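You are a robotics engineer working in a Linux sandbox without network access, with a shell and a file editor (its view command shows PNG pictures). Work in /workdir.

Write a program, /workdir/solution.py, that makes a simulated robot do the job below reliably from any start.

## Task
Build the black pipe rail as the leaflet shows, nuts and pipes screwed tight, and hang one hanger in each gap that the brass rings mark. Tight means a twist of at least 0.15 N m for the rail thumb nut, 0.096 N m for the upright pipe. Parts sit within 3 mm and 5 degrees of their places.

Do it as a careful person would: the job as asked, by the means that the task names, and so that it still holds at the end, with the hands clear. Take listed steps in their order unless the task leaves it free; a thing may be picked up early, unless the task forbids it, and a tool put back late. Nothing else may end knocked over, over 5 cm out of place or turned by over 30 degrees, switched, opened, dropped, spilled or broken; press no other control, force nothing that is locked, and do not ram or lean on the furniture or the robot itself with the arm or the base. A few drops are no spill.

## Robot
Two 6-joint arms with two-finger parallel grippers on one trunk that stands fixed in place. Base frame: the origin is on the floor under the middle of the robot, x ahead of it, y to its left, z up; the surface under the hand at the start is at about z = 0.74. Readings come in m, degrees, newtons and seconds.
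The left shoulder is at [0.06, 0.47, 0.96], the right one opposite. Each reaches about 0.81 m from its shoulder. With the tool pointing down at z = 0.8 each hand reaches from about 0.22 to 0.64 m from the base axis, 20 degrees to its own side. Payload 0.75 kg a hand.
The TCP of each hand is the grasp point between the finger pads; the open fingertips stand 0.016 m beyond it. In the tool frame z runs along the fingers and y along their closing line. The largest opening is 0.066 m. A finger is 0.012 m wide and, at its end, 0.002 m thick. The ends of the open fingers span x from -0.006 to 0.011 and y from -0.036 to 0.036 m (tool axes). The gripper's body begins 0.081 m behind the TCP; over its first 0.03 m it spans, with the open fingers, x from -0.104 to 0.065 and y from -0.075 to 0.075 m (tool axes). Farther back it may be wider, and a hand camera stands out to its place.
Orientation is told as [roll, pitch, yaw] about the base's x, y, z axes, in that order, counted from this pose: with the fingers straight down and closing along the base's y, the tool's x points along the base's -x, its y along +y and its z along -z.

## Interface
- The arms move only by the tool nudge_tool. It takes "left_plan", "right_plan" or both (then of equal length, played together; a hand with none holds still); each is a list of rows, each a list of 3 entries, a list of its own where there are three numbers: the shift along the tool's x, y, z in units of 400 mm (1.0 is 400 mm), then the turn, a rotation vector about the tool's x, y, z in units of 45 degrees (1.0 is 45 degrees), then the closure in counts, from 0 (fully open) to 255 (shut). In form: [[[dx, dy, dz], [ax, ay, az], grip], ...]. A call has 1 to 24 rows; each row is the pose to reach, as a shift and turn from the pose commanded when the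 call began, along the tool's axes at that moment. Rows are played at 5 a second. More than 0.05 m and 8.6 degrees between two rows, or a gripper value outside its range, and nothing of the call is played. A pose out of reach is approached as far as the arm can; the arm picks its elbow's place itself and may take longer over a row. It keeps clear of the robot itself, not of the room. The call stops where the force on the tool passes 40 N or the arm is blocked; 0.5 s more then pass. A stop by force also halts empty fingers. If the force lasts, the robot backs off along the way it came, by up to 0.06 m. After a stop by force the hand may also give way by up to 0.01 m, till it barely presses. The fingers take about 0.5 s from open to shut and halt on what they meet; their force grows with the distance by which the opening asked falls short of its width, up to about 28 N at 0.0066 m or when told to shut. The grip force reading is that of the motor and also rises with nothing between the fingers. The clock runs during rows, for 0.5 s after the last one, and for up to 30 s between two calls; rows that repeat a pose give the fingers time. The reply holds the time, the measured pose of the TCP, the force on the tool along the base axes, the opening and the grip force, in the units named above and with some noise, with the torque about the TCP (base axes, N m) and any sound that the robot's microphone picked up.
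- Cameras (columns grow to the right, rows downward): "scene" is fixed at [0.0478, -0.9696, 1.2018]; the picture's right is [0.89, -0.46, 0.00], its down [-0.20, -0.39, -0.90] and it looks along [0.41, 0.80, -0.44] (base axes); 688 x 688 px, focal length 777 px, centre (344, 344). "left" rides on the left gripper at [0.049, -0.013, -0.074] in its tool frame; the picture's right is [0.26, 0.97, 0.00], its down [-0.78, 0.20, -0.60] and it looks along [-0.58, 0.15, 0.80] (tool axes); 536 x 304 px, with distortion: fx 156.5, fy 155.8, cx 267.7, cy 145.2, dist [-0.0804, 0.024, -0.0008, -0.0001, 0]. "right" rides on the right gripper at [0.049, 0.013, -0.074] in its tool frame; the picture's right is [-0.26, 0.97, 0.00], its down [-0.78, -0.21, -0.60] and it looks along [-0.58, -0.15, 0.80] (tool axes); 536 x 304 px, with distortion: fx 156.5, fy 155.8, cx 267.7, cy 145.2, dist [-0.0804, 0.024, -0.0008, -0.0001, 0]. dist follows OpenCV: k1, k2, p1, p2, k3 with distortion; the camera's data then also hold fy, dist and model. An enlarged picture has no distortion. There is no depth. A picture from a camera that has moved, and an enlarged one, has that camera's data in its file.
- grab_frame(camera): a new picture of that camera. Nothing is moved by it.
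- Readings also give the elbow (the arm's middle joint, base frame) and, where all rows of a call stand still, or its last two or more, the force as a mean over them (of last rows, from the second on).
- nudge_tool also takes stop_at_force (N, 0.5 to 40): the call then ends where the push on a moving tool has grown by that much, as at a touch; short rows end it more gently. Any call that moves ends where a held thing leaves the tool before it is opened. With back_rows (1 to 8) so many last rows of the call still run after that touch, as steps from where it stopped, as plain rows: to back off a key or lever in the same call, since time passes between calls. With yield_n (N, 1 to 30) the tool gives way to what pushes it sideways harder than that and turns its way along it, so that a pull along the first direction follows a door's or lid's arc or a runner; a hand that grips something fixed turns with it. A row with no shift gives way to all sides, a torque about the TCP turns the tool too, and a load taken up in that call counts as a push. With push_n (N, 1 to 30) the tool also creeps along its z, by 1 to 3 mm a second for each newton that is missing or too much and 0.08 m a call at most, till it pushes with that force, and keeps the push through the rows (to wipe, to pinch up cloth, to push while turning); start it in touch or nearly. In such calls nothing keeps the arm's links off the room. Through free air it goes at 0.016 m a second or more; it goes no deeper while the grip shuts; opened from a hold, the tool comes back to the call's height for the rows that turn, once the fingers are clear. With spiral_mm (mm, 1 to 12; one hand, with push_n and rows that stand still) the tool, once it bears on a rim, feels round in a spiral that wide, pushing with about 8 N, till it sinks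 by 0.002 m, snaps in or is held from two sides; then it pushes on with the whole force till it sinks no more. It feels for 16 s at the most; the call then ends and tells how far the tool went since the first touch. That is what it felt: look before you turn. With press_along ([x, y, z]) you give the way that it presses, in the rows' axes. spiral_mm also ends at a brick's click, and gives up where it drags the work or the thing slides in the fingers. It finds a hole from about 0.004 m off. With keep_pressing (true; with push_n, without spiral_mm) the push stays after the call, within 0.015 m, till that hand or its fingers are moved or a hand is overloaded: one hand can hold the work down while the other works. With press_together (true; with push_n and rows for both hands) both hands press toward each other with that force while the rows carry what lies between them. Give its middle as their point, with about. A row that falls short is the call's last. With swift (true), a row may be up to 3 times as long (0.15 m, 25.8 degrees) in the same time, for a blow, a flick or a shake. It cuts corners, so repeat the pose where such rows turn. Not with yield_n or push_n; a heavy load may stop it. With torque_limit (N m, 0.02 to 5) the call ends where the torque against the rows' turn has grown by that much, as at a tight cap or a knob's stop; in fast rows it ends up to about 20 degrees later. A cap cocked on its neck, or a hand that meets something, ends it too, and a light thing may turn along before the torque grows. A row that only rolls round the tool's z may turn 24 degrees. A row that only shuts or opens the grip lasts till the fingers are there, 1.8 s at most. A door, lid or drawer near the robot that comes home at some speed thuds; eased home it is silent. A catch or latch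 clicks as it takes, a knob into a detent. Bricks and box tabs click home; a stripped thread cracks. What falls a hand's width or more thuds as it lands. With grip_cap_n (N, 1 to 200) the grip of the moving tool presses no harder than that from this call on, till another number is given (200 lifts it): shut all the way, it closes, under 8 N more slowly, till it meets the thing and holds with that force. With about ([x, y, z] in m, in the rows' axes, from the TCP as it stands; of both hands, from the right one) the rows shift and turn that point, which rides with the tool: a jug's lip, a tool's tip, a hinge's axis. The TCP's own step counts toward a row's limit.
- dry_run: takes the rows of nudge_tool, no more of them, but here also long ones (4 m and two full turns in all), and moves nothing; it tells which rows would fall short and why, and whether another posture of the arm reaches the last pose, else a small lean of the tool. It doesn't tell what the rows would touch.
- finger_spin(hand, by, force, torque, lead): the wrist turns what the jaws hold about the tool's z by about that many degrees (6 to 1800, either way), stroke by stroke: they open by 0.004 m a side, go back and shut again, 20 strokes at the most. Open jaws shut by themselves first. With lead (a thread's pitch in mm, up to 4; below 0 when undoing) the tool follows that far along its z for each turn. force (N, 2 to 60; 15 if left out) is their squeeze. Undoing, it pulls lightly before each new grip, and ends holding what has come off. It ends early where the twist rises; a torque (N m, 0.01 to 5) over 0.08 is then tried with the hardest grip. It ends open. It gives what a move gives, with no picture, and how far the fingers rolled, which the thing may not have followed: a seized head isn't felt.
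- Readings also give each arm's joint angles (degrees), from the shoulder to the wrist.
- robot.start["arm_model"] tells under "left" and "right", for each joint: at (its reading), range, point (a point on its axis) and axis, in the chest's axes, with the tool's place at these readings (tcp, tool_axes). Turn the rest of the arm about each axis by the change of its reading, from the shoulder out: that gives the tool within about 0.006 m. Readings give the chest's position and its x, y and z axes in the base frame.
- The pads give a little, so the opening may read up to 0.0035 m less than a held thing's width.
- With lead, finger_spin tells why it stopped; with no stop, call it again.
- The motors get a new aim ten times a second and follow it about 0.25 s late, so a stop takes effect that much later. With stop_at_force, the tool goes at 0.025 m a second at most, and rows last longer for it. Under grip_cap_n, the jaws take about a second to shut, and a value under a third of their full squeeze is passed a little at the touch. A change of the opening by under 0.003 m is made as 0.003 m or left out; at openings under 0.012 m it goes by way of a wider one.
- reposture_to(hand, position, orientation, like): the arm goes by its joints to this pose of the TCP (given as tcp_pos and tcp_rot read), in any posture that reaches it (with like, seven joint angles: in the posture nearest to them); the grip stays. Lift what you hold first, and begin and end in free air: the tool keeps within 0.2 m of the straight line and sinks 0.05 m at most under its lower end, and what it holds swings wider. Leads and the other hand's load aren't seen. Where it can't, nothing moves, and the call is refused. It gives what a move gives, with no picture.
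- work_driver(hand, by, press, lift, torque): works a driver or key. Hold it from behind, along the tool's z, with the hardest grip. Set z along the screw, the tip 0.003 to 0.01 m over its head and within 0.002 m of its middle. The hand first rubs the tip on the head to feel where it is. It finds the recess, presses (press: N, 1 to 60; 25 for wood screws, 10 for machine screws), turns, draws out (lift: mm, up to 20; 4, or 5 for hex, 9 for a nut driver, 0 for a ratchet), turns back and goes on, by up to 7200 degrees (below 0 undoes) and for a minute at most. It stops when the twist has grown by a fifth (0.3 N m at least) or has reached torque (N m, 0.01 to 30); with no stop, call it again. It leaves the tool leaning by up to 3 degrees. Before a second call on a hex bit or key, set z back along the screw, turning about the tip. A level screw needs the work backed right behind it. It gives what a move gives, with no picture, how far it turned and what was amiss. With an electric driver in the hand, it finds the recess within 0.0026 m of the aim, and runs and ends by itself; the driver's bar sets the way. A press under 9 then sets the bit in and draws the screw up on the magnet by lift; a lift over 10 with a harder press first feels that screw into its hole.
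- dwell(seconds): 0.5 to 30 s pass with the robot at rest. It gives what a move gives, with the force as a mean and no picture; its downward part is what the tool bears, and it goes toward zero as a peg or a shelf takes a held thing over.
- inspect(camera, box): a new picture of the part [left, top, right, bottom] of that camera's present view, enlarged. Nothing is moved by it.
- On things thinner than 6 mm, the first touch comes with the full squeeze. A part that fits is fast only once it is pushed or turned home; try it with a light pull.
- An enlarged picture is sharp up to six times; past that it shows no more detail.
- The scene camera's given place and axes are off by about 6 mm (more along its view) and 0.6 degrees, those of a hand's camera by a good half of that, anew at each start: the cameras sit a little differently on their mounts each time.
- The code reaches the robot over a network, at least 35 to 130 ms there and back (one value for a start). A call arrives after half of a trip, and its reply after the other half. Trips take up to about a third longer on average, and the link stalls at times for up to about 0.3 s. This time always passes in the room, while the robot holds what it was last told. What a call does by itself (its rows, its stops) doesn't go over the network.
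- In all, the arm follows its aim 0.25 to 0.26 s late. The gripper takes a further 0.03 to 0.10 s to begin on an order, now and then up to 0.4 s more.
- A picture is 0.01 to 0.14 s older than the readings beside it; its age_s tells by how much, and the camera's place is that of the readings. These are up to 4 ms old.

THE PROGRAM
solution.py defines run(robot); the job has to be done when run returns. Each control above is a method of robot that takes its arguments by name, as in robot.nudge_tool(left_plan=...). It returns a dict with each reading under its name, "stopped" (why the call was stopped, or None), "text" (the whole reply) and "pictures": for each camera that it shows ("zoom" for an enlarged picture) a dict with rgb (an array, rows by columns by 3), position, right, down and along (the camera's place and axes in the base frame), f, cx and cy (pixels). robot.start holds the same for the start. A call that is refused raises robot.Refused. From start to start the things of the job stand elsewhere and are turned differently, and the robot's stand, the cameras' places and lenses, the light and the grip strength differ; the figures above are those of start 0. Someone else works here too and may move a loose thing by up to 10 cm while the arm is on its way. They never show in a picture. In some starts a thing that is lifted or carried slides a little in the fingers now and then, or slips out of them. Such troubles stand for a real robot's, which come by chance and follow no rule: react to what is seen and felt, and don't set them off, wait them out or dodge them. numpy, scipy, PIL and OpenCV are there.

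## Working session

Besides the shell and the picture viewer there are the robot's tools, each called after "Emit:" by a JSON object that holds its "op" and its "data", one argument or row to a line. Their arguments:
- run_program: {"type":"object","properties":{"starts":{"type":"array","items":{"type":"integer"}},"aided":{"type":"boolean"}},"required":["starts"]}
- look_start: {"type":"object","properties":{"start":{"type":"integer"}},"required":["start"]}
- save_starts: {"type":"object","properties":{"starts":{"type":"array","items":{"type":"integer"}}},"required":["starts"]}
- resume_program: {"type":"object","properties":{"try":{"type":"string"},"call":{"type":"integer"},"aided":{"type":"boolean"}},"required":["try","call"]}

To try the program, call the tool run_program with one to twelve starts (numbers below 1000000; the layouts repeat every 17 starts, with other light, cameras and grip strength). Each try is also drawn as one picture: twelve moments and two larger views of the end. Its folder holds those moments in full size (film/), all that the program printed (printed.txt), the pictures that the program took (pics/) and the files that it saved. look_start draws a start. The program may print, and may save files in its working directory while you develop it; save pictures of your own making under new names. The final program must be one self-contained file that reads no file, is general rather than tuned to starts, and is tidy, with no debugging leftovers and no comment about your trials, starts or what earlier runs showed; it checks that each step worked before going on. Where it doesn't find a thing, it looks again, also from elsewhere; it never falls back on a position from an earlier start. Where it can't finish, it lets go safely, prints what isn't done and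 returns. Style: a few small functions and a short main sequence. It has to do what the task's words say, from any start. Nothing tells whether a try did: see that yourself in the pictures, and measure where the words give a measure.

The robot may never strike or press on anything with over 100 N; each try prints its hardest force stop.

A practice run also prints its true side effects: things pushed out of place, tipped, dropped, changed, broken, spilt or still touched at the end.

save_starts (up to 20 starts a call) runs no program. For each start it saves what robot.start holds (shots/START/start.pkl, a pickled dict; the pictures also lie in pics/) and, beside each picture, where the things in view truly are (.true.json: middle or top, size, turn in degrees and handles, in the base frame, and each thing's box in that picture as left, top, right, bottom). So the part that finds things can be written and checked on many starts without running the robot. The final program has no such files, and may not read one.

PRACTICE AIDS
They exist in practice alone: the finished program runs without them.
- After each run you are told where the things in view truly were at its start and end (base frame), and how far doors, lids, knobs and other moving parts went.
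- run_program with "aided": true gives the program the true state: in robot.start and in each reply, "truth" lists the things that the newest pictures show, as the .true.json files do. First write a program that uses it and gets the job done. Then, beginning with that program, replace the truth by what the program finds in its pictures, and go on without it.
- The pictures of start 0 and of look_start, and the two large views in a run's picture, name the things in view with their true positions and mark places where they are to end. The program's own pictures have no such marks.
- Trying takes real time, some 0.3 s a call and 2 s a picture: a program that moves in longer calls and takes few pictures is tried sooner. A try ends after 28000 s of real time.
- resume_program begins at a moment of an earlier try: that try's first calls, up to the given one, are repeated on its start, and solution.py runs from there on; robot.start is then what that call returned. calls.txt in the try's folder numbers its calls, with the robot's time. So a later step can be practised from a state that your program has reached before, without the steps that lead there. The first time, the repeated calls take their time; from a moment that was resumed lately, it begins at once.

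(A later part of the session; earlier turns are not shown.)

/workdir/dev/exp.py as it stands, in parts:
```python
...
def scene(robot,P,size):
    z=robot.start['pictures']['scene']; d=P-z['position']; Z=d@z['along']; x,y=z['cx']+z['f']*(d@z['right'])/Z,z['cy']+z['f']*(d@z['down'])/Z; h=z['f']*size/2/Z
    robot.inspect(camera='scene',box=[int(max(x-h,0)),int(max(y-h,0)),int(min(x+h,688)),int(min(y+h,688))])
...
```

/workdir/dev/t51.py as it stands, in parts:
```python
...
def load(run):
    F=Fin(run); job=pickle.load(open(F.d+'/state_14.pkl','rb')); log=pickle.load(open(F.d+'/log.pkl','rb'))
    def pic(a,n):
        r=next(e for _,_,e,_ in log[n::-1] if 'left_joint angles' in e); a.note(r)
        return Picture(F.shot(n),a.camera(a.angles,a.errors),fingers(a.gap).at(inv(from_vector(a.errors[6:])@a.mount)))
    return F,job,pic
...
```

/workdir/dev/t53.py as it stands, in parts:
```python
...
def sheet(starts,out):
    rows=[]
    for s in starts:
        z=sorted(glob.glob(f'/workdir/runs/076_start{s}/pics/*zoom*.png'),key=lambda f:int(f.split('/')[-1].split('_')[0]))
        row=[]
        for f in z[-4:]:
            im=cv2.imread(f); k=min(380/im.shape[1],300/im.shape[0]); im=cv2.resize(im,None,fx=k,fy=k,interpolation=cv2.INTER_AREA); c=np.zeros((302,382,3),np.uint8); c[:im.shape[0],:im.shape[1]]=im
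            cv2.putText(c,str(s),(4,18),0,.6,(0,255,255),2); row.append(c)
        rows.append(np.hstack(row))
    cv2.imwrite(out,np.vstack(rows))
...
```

View /workdir/tmp/e1.png

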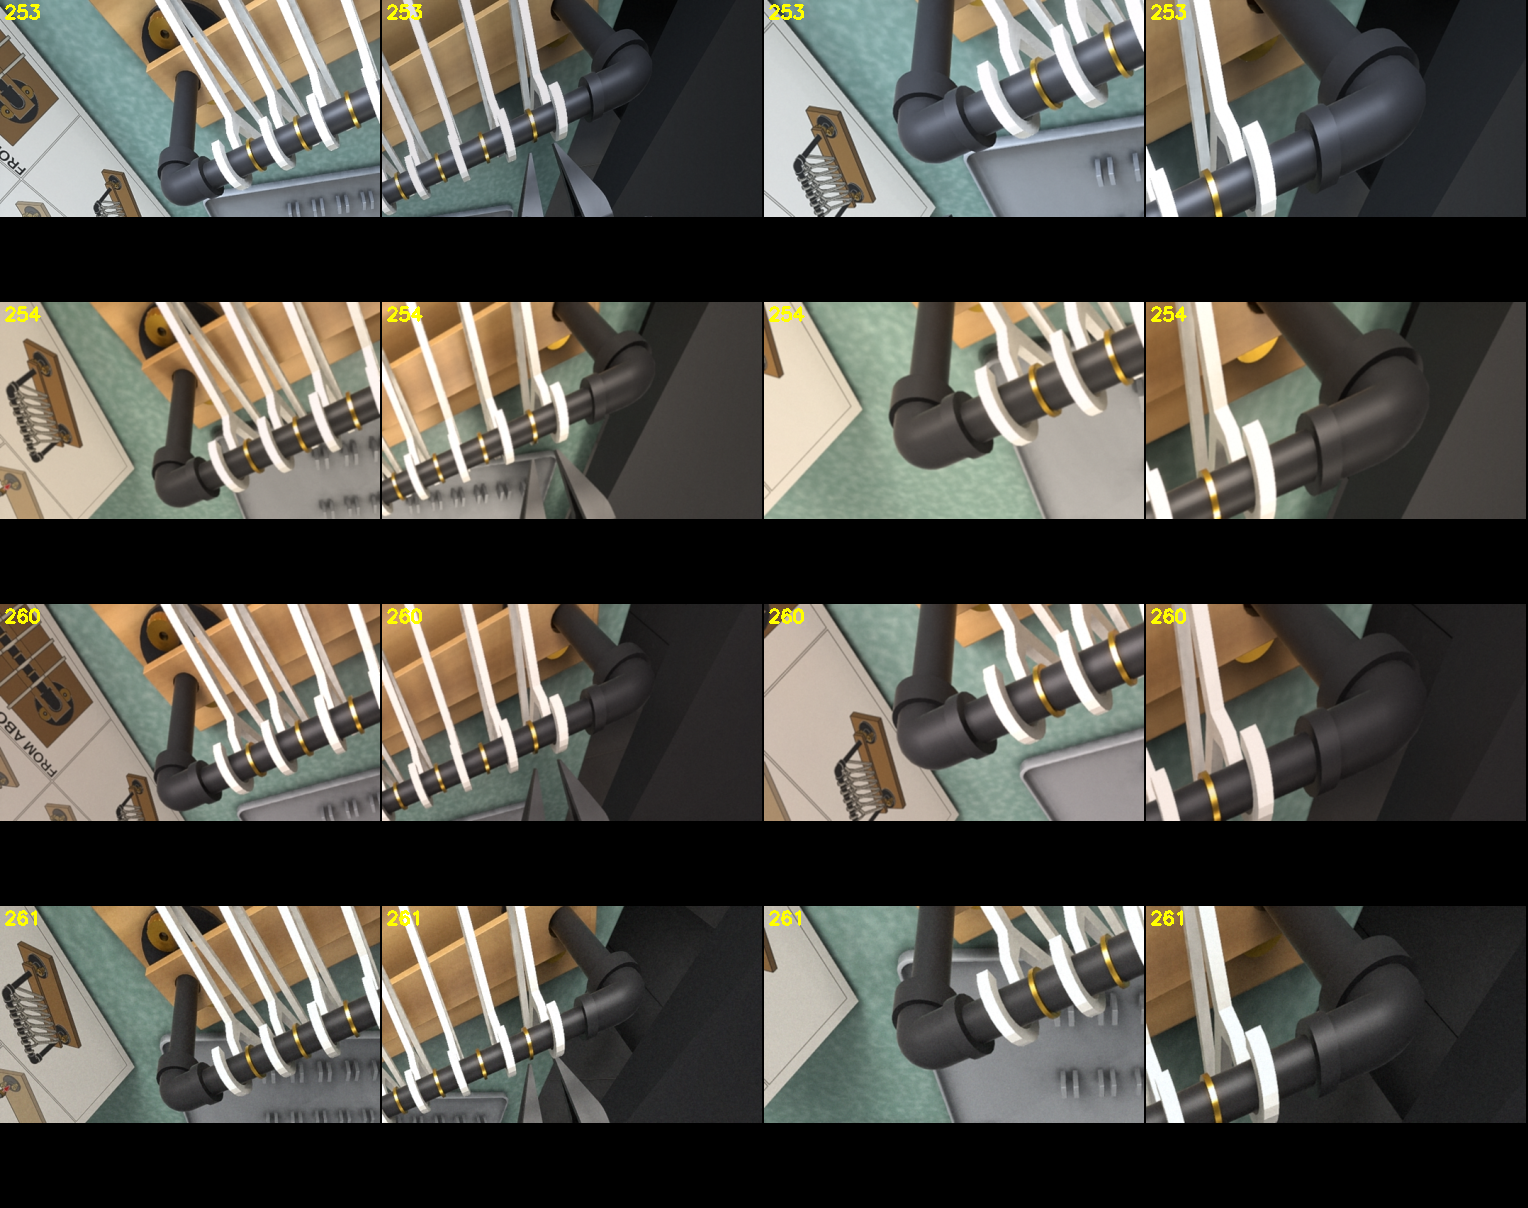

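View /workdir/tmp/e2.png

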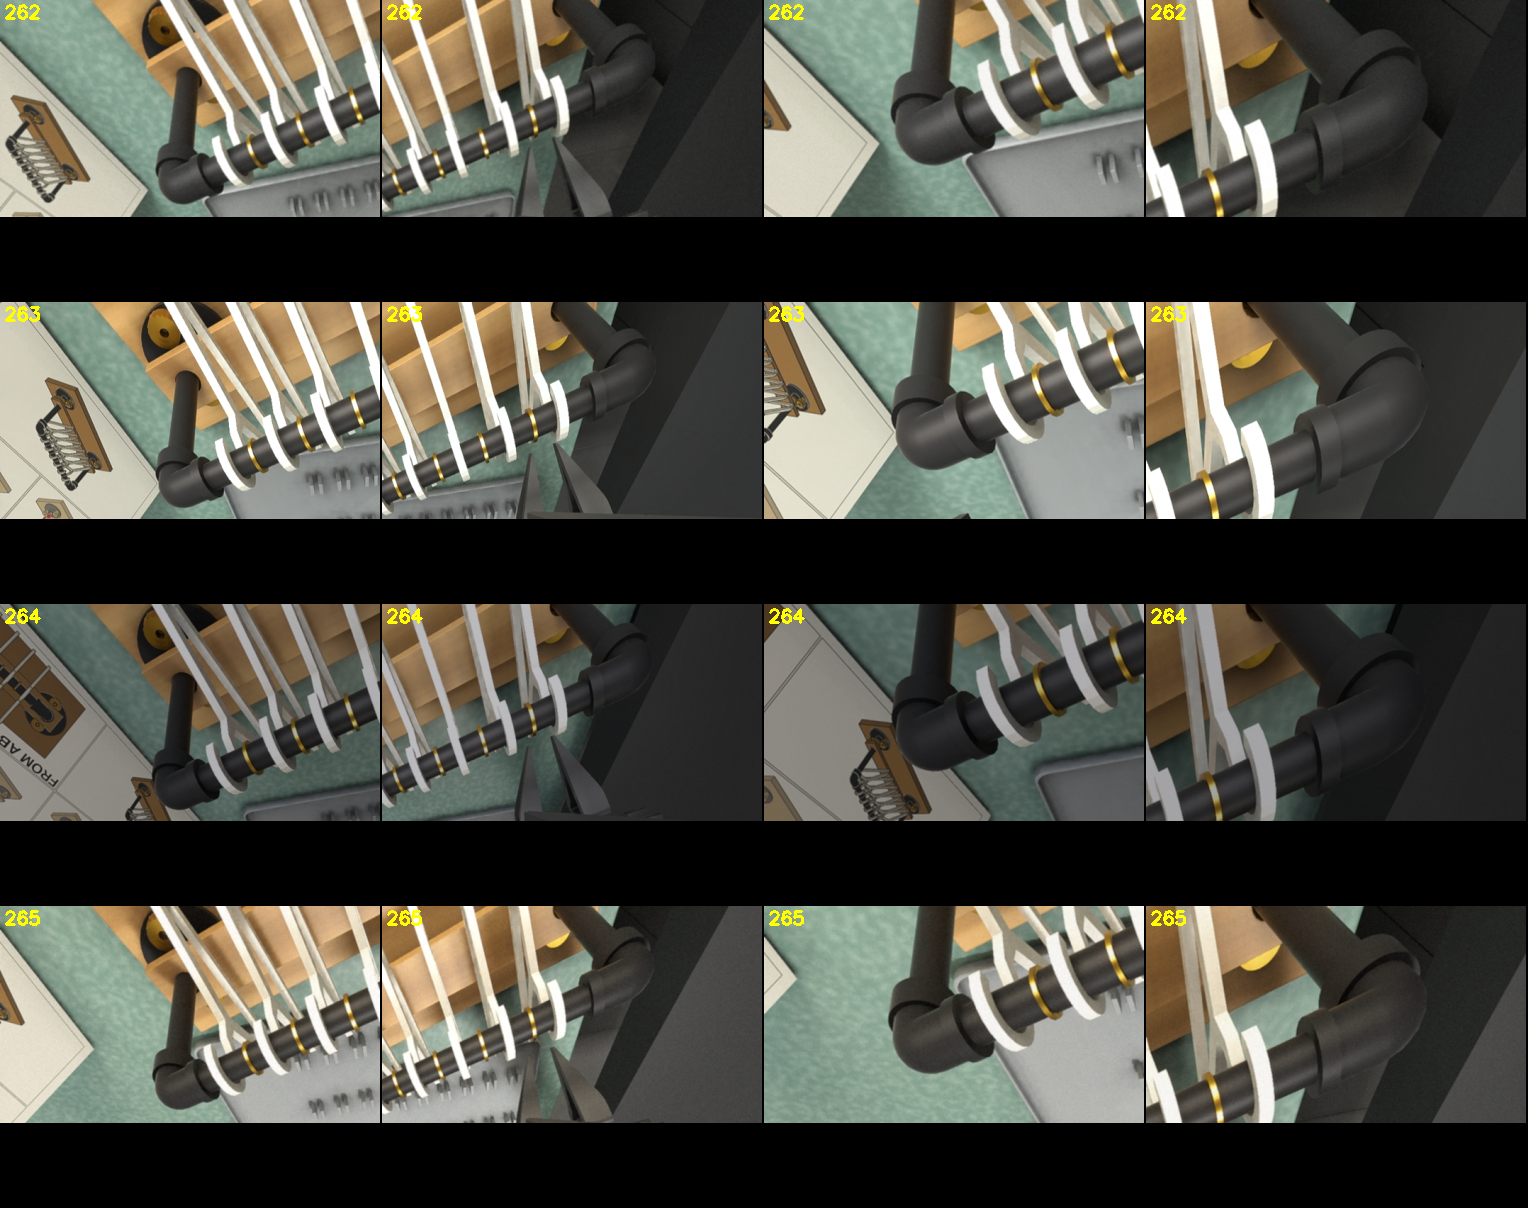

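View /workdir/tmp/e3.png

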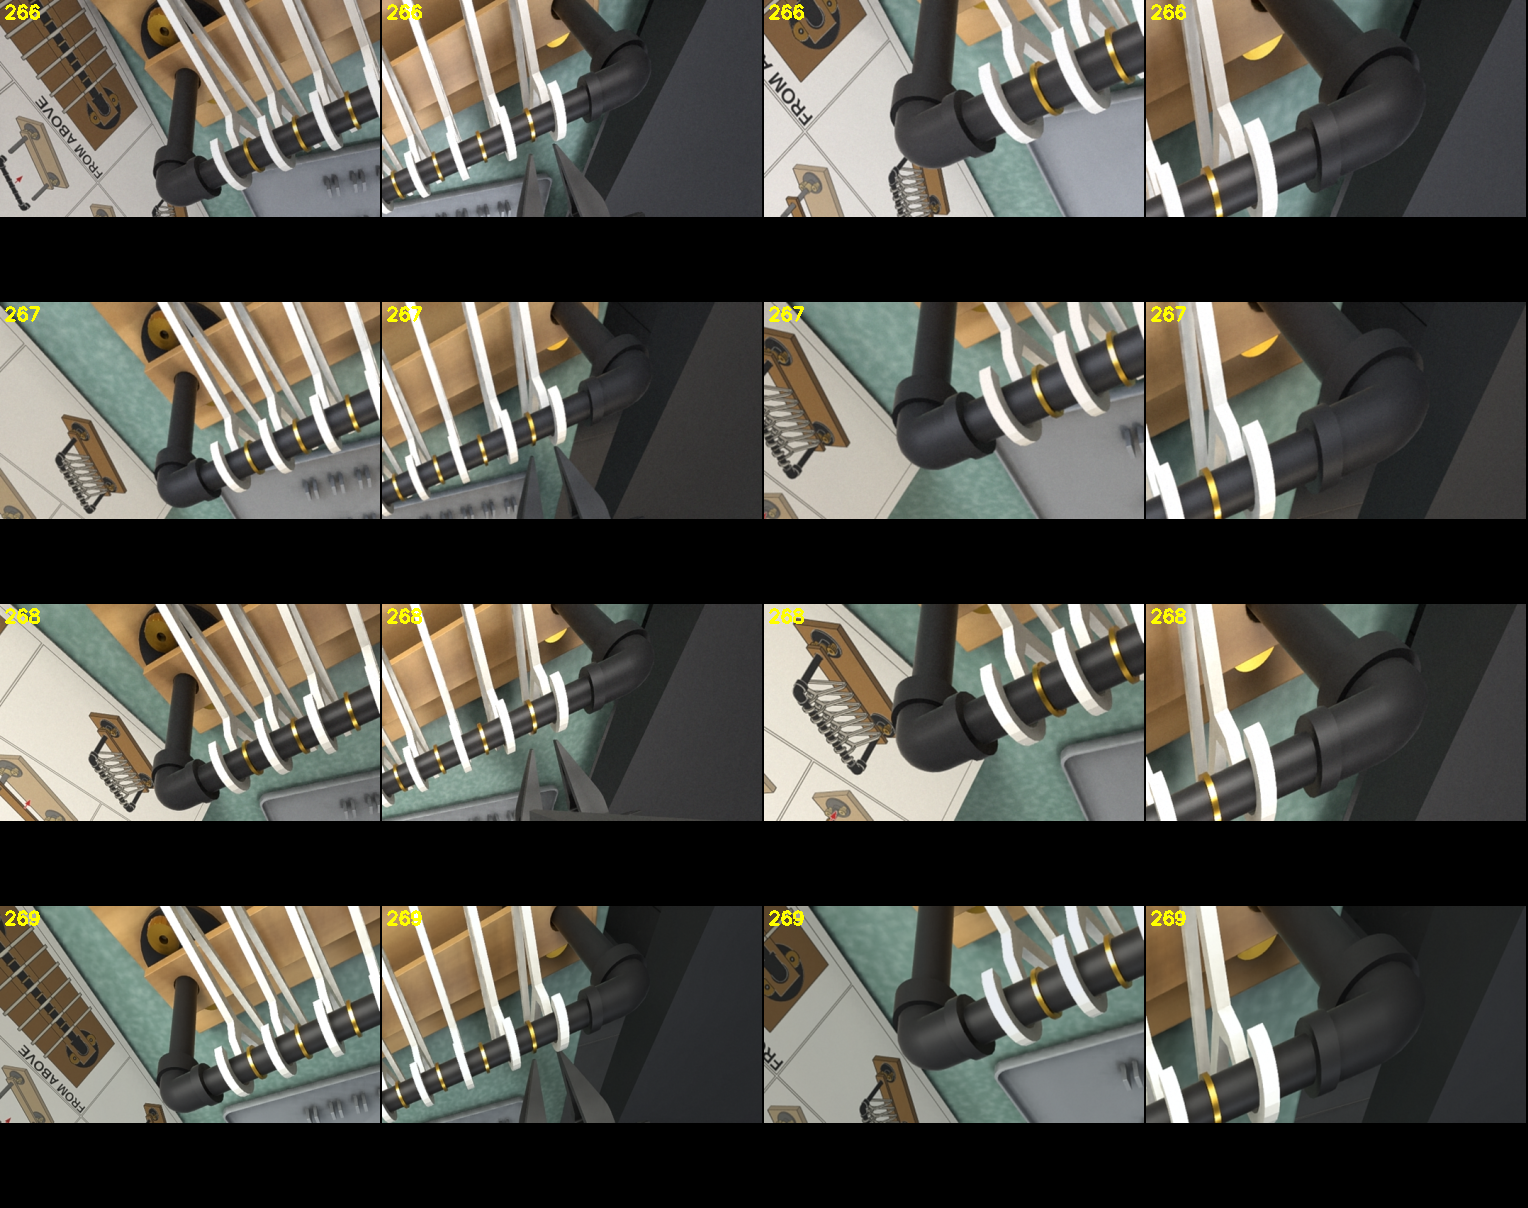

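```bash
cd /workdir/dev; ls ../runs/076_start260/pics | sed 's/^[0-9]*_//' | sort | uniq -c; cat zs.py; sed -n '/^def fit_part/,/^REST/p' ../solution.py; for s in 262 261; do ls ../runs/076_start$s/film | tr '\n' ' '; echo; done; grep -h -v "nudge_tool$\|dwell$\|inspect$\|dry_run$" ../runs/076_start26[0-9]/calls.txt | cut -c1-200 | head -30
```

```text
      1 left.json
      1 left.png
      1 right.json
      1 right.png
      1 scene.json
      1 scene.png
    361 zoom.json
    361 zoom.png
"""zs.py RUN t0 t1 [step]: sheet of the pictures taken between two robot times"""
import sys,glob,cv2,os,json
from dbg import sheet
run=glob.glob('/workdir/runs/'+sys.argv[1]+'*')[0]; t0,t1=map(float,sys.argv[2:4]); W=int(os.environ.get('W',210))
calls=[l.split() for l in open(run+'/calls.txt')]; ins=[(int(c[0]),float(c[1])) for c in calls if c[3]=='inspect']
z=sorted(glob.glob(run+'/pics/*zoom*.png'),key=lambda f:int(f.split('/')[-1].split('_')[0])); ims=[]
for (n,t),f in [(a,b) for a,b in zip(ins,z) if t0<=a[1]<=t1][::int(sys.argv[4]) if len(sys.argv)>4 else 1][:36]:
    im=cv2.imread(f)[...,::-1]; s=W/max(im.shape); im=cv2.resize(im,None,fx=s,fy=s,interpolation=cv2.INTER_AREA)
    cv2.putText(im,'%d %.0fs'%(n,t),(2,12),0,.4,(255,0,255)); ims.append(im)
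print(len(ins),len(z),len(ims)); sheet(ims,int(os.environ.get('C',6)))
def fit_part(job, name, place):
    """Puts a part on its place on the base, screws it tight if it has a thread, and checks it."""
    arm, how, T = job.right, HANDLING[name], None
    clear = max(how.rim - how.lowest - how.tips + 15, 45)
    elsewhere = [T for T in job.loose(name) if norm((T - job.base @ place)[:2, 3]) > 0.015]
    if not holding(arm) and len(elsewhere) < job.needed.count(name):
        views = [above(job.base @ place @ pinch(how.tips, yaw, 0), how.lowest + clear) for yaw in how.grips]
        arm.travel(views[best_of(job, views, OPEN, job.obstacles())], SAFE)
        T = part_at(job, name, place)
    if T is not None:
        job.things = [thing for thing in job.things if norm(thing[1][:2, 3] - T[:2, 3]) > 0.015]
        if not how.torque and not seated(job, place, T):
            take(job, name, T)
    if T is None or arm.load:
        T = put(job, name, place)
    if how.torque:
        screw(job, name, T, place)
    let_go(arm, how.width + 5 if name == "flange" else how.opening, clear)
    T = part_at(job, name, place)
    if T is None or not seated(job, place, T):
        raise Trouble(f"the {name} does not sit on its place")
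    job.built += SHAPES[name].at(place)
    job.needed.remove(name)


# ---------------------------------------------------------------- the left hand's work, watched by the right camera

REST = {"left": hand_pose(0.3, 0.3, 1.05), "right": hand_pose(0.3, -0.5, 1.05)}
00_0s.png 01_77s.png 02_203s.png 03_382s.png 04_648s.png 05_886s.png 06_1344s.png 07_1843s.png 08_2268s.png 09_2654s.png 10_3264s.png 11_3768s.png 
00_0s.png 01_76s.png 02_167s.png 03_260s.png 04_501s.png 05_772s.png 06_1055s.png 07_1446s.png 08_1970s.png 09_2299s.png 10_2684s.png 11_3115s.png 
```

View /workdir/runs/076_start262/film.png

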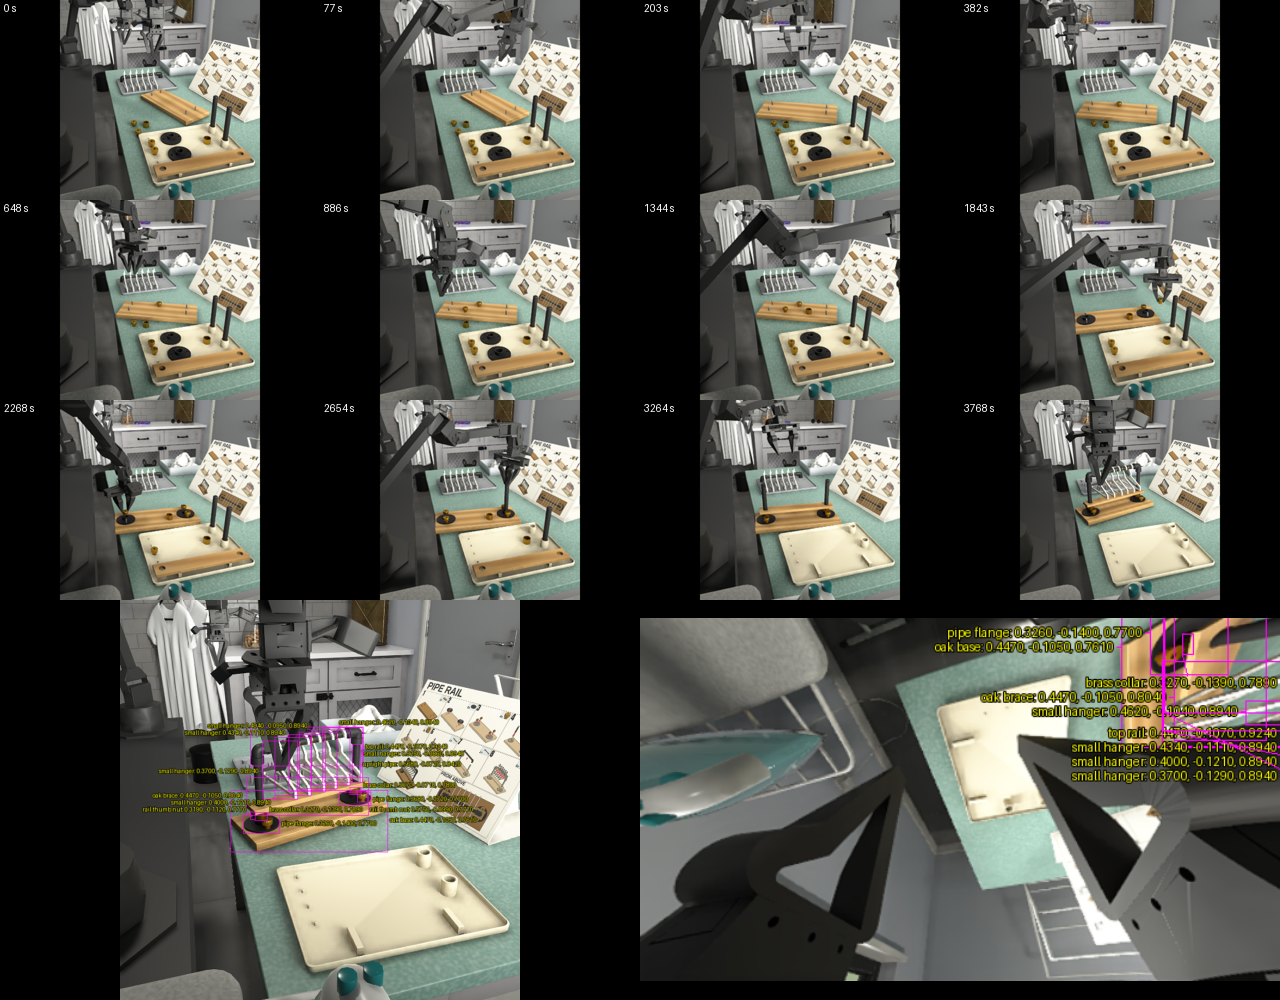

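```bash
cd /workdir/dev; cat ../runs/076_start260/pics/$(ls ../runs/076_start260/pics | grep zoom.json | head -1); cat > t54.py <<'E'
import glob,cv2,json,numpy as np
ims=[]
for s in [253,254]+list(range(260,270)):
    d=f'/workdir/runs/076_start{s}'
    z=sorted(glob.glob(d+'/pics/*zoom*.png'),key=lambda f:int(f.split('/')[-1].split('_')[0]))
    J=[json.load(open(f[:-4]+'.json')) for f in z]
    k=next(i for i,j in enumerate(J) if j['position'][1]>.17 and i>150)
    # of the 45 pictures before the left hand goes for the rail: the steepest ones that show most brass
    sc=[]
    for i in range(k-45,k):
        im=cv2.imread(z[i]).astype(float)+4; b,g,r=im[...,0],im[...,1],im[...,2]
        m=(((g-b)/(g+b)>.42)&(r>60)).astype(np.uint8); n,_,st,_=cv2.connectedComponentsWithStats(cv2.morphologyEx(m,cv2.MORPH_CLOSE,np.ones((7,7))))
        sc.append((min((st[1:,4]>60).sum(),4)-(m.mean()>.05)*3-J[i]['along'][2],i))
    for _,i in sorted(sc)[-1:]:
        im=cv2.imread(z[i]); q=500/im.shape[1]; im=cv2.resize(im,None,fx=q,fy=q,interpolation=cv2.INTER_AREA); c=np.zeros((290,502,3),np.uint8); c[:min(288,im.shape[0]),:500]=im[:288]
        cv2.putText(c,'%d #%d/%d'%(s,i,k),(4,18),0,.6,(0,255,255),2); ims.append(c)
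cv2.imwrite('/workdir/tmp/e1.png',np.vstack([np.hstack(ims[i:i+3]) for i in range(0,12,3)]))
E
python t54.py; W=200 C=8 python zs.py 076_start260 1660 1790 2; cp ../tmp/a.png ../tmp/e2.png;  W=200 C=8 python zs.py 076_start263 825 960 2; cp ../tmp/a.png ../tmp/e3.png
```

```text
{"position": [0.3776, -0.1493, 1.099], "right": [-0.0064, 0.9997, -0.0238], "down": [0.8511, 0.0179, 0.5247], "along": [0.5249, -0.017, -0.851], "f": 147.7, "cx": 267.6, "cy": 145.3, "age_s": 0.046}361 361 19
490 490 26
```

View /workdir/tmp/e1.png

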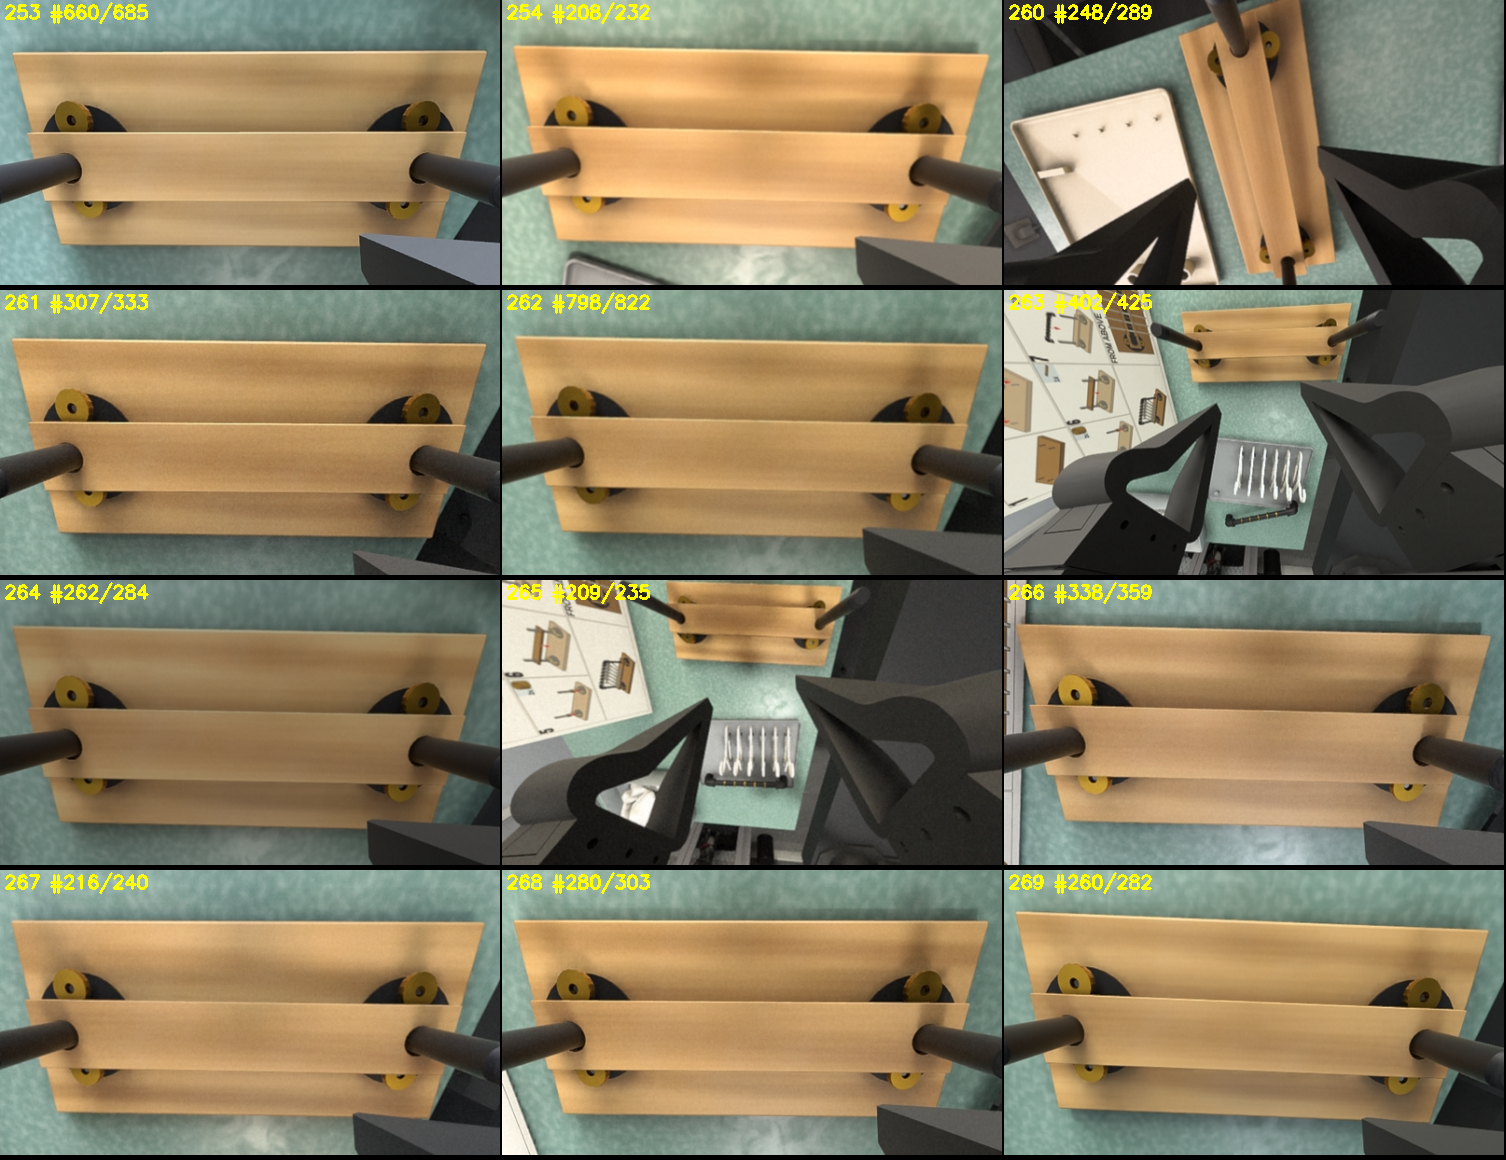

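View /workdir/tmp/e2.png

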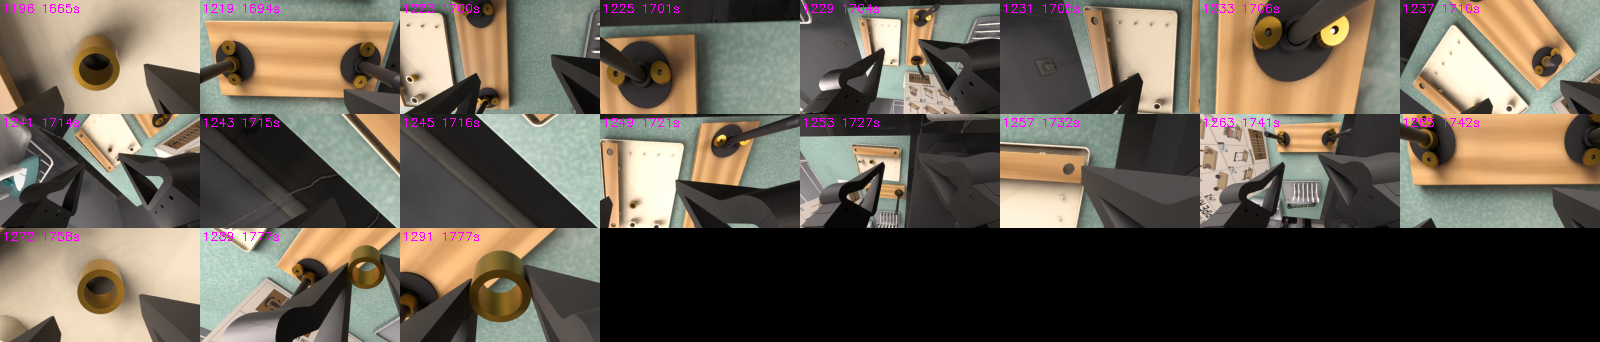

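View /workdir/tmp/e3.png

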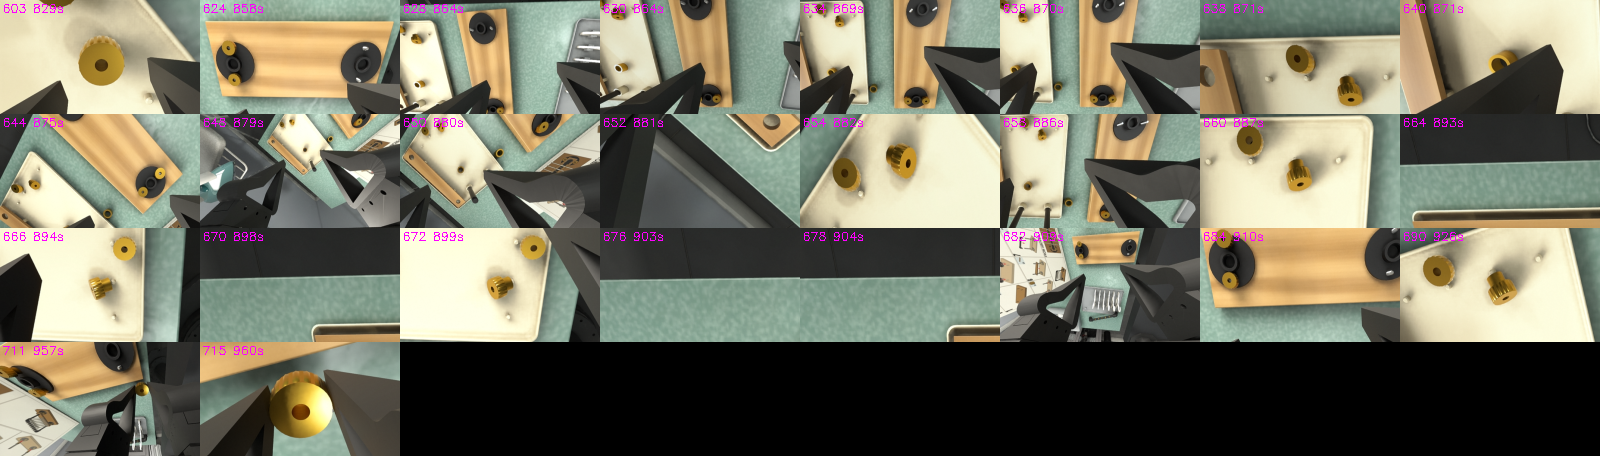

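```bash
cd /workdir; cmp solution.py runs/076_start269/solution.py && echo same; grep -n "#" solution.py | cut -c1-150; grep -n -i "open(\|pickle\|imread\|imwrite\|np.load\|np.save\|truth\|debug\|trial\|sleep\|SEEN(" solution.py; head -12 solution.py
```

```text
same
20:# ---------------------------------------------------------------- poses
65:# ---------------------------------------------------------------- shapes
162:# ---------------------------------------------------------------- pictures
277:# ---------------------------------------------------------------- the parts, each with its origin under its middle
340:# ---------------------------------------------------------------- an arm
344:PLAY = np.array([0.27, 0.72, 0.5, 0.14, 0.17, 0.36])   # degrees that a joint's aim leads it by, for its friction
345:SAG = np.array([0, 0.115, 0.1, 0, 0, 0])               # degrees a joint gives for each N m of the arm's weight
380:    # kinematics
446:    # readings
485:    # motion
608:# ---------------------------------------------------------------- finding things
644:# A look is a patch of colour and the parts that it may be, each with the way that it rests and the turns to try.
645:# A part counts as found with the least share of its edges, if it comes out no further than play off the floor.
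915:# ---------------------------------------------------------------- planning how to slide the base; a place is its x, y and yaw
1011:# ---------------------------------------------------------------- taking and placing with the right hand; heights are in mm
1018:# How a part is held: the fingertips' height on it and their offset, its width, the opening, and the hand's turns.
1019:# How it goes in: its turns, its holes, the heights over its place of the rim and of letting go, and the twist that it needs.
1337:# ---------------------------------------------------------------- sliding the base to where the arms reach it
1381:# ---------------------------------------------------------------- building with the right hand
1572:# ---------------------------------------------------------------- the left hand's work, watched by the right camera
1892:# ---------------------------------------------------------------- the whole job
"""Builds the pipe rail of the leaflet and hangs six hangers on it.

The parts are found by their colours and measured by fitting their edges to the hand cameras' pictures.
The right hand slides the base within its reach and builds up to the brace; the left hand adds the rail and the hangers.
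"""
from collections import Counter, namedtuple

import cv2
import numpy as np
from numpy.linalg import inv, norm
from scipy.spatial import ConvexHull
from scipy.spatial.distance import cdist
```

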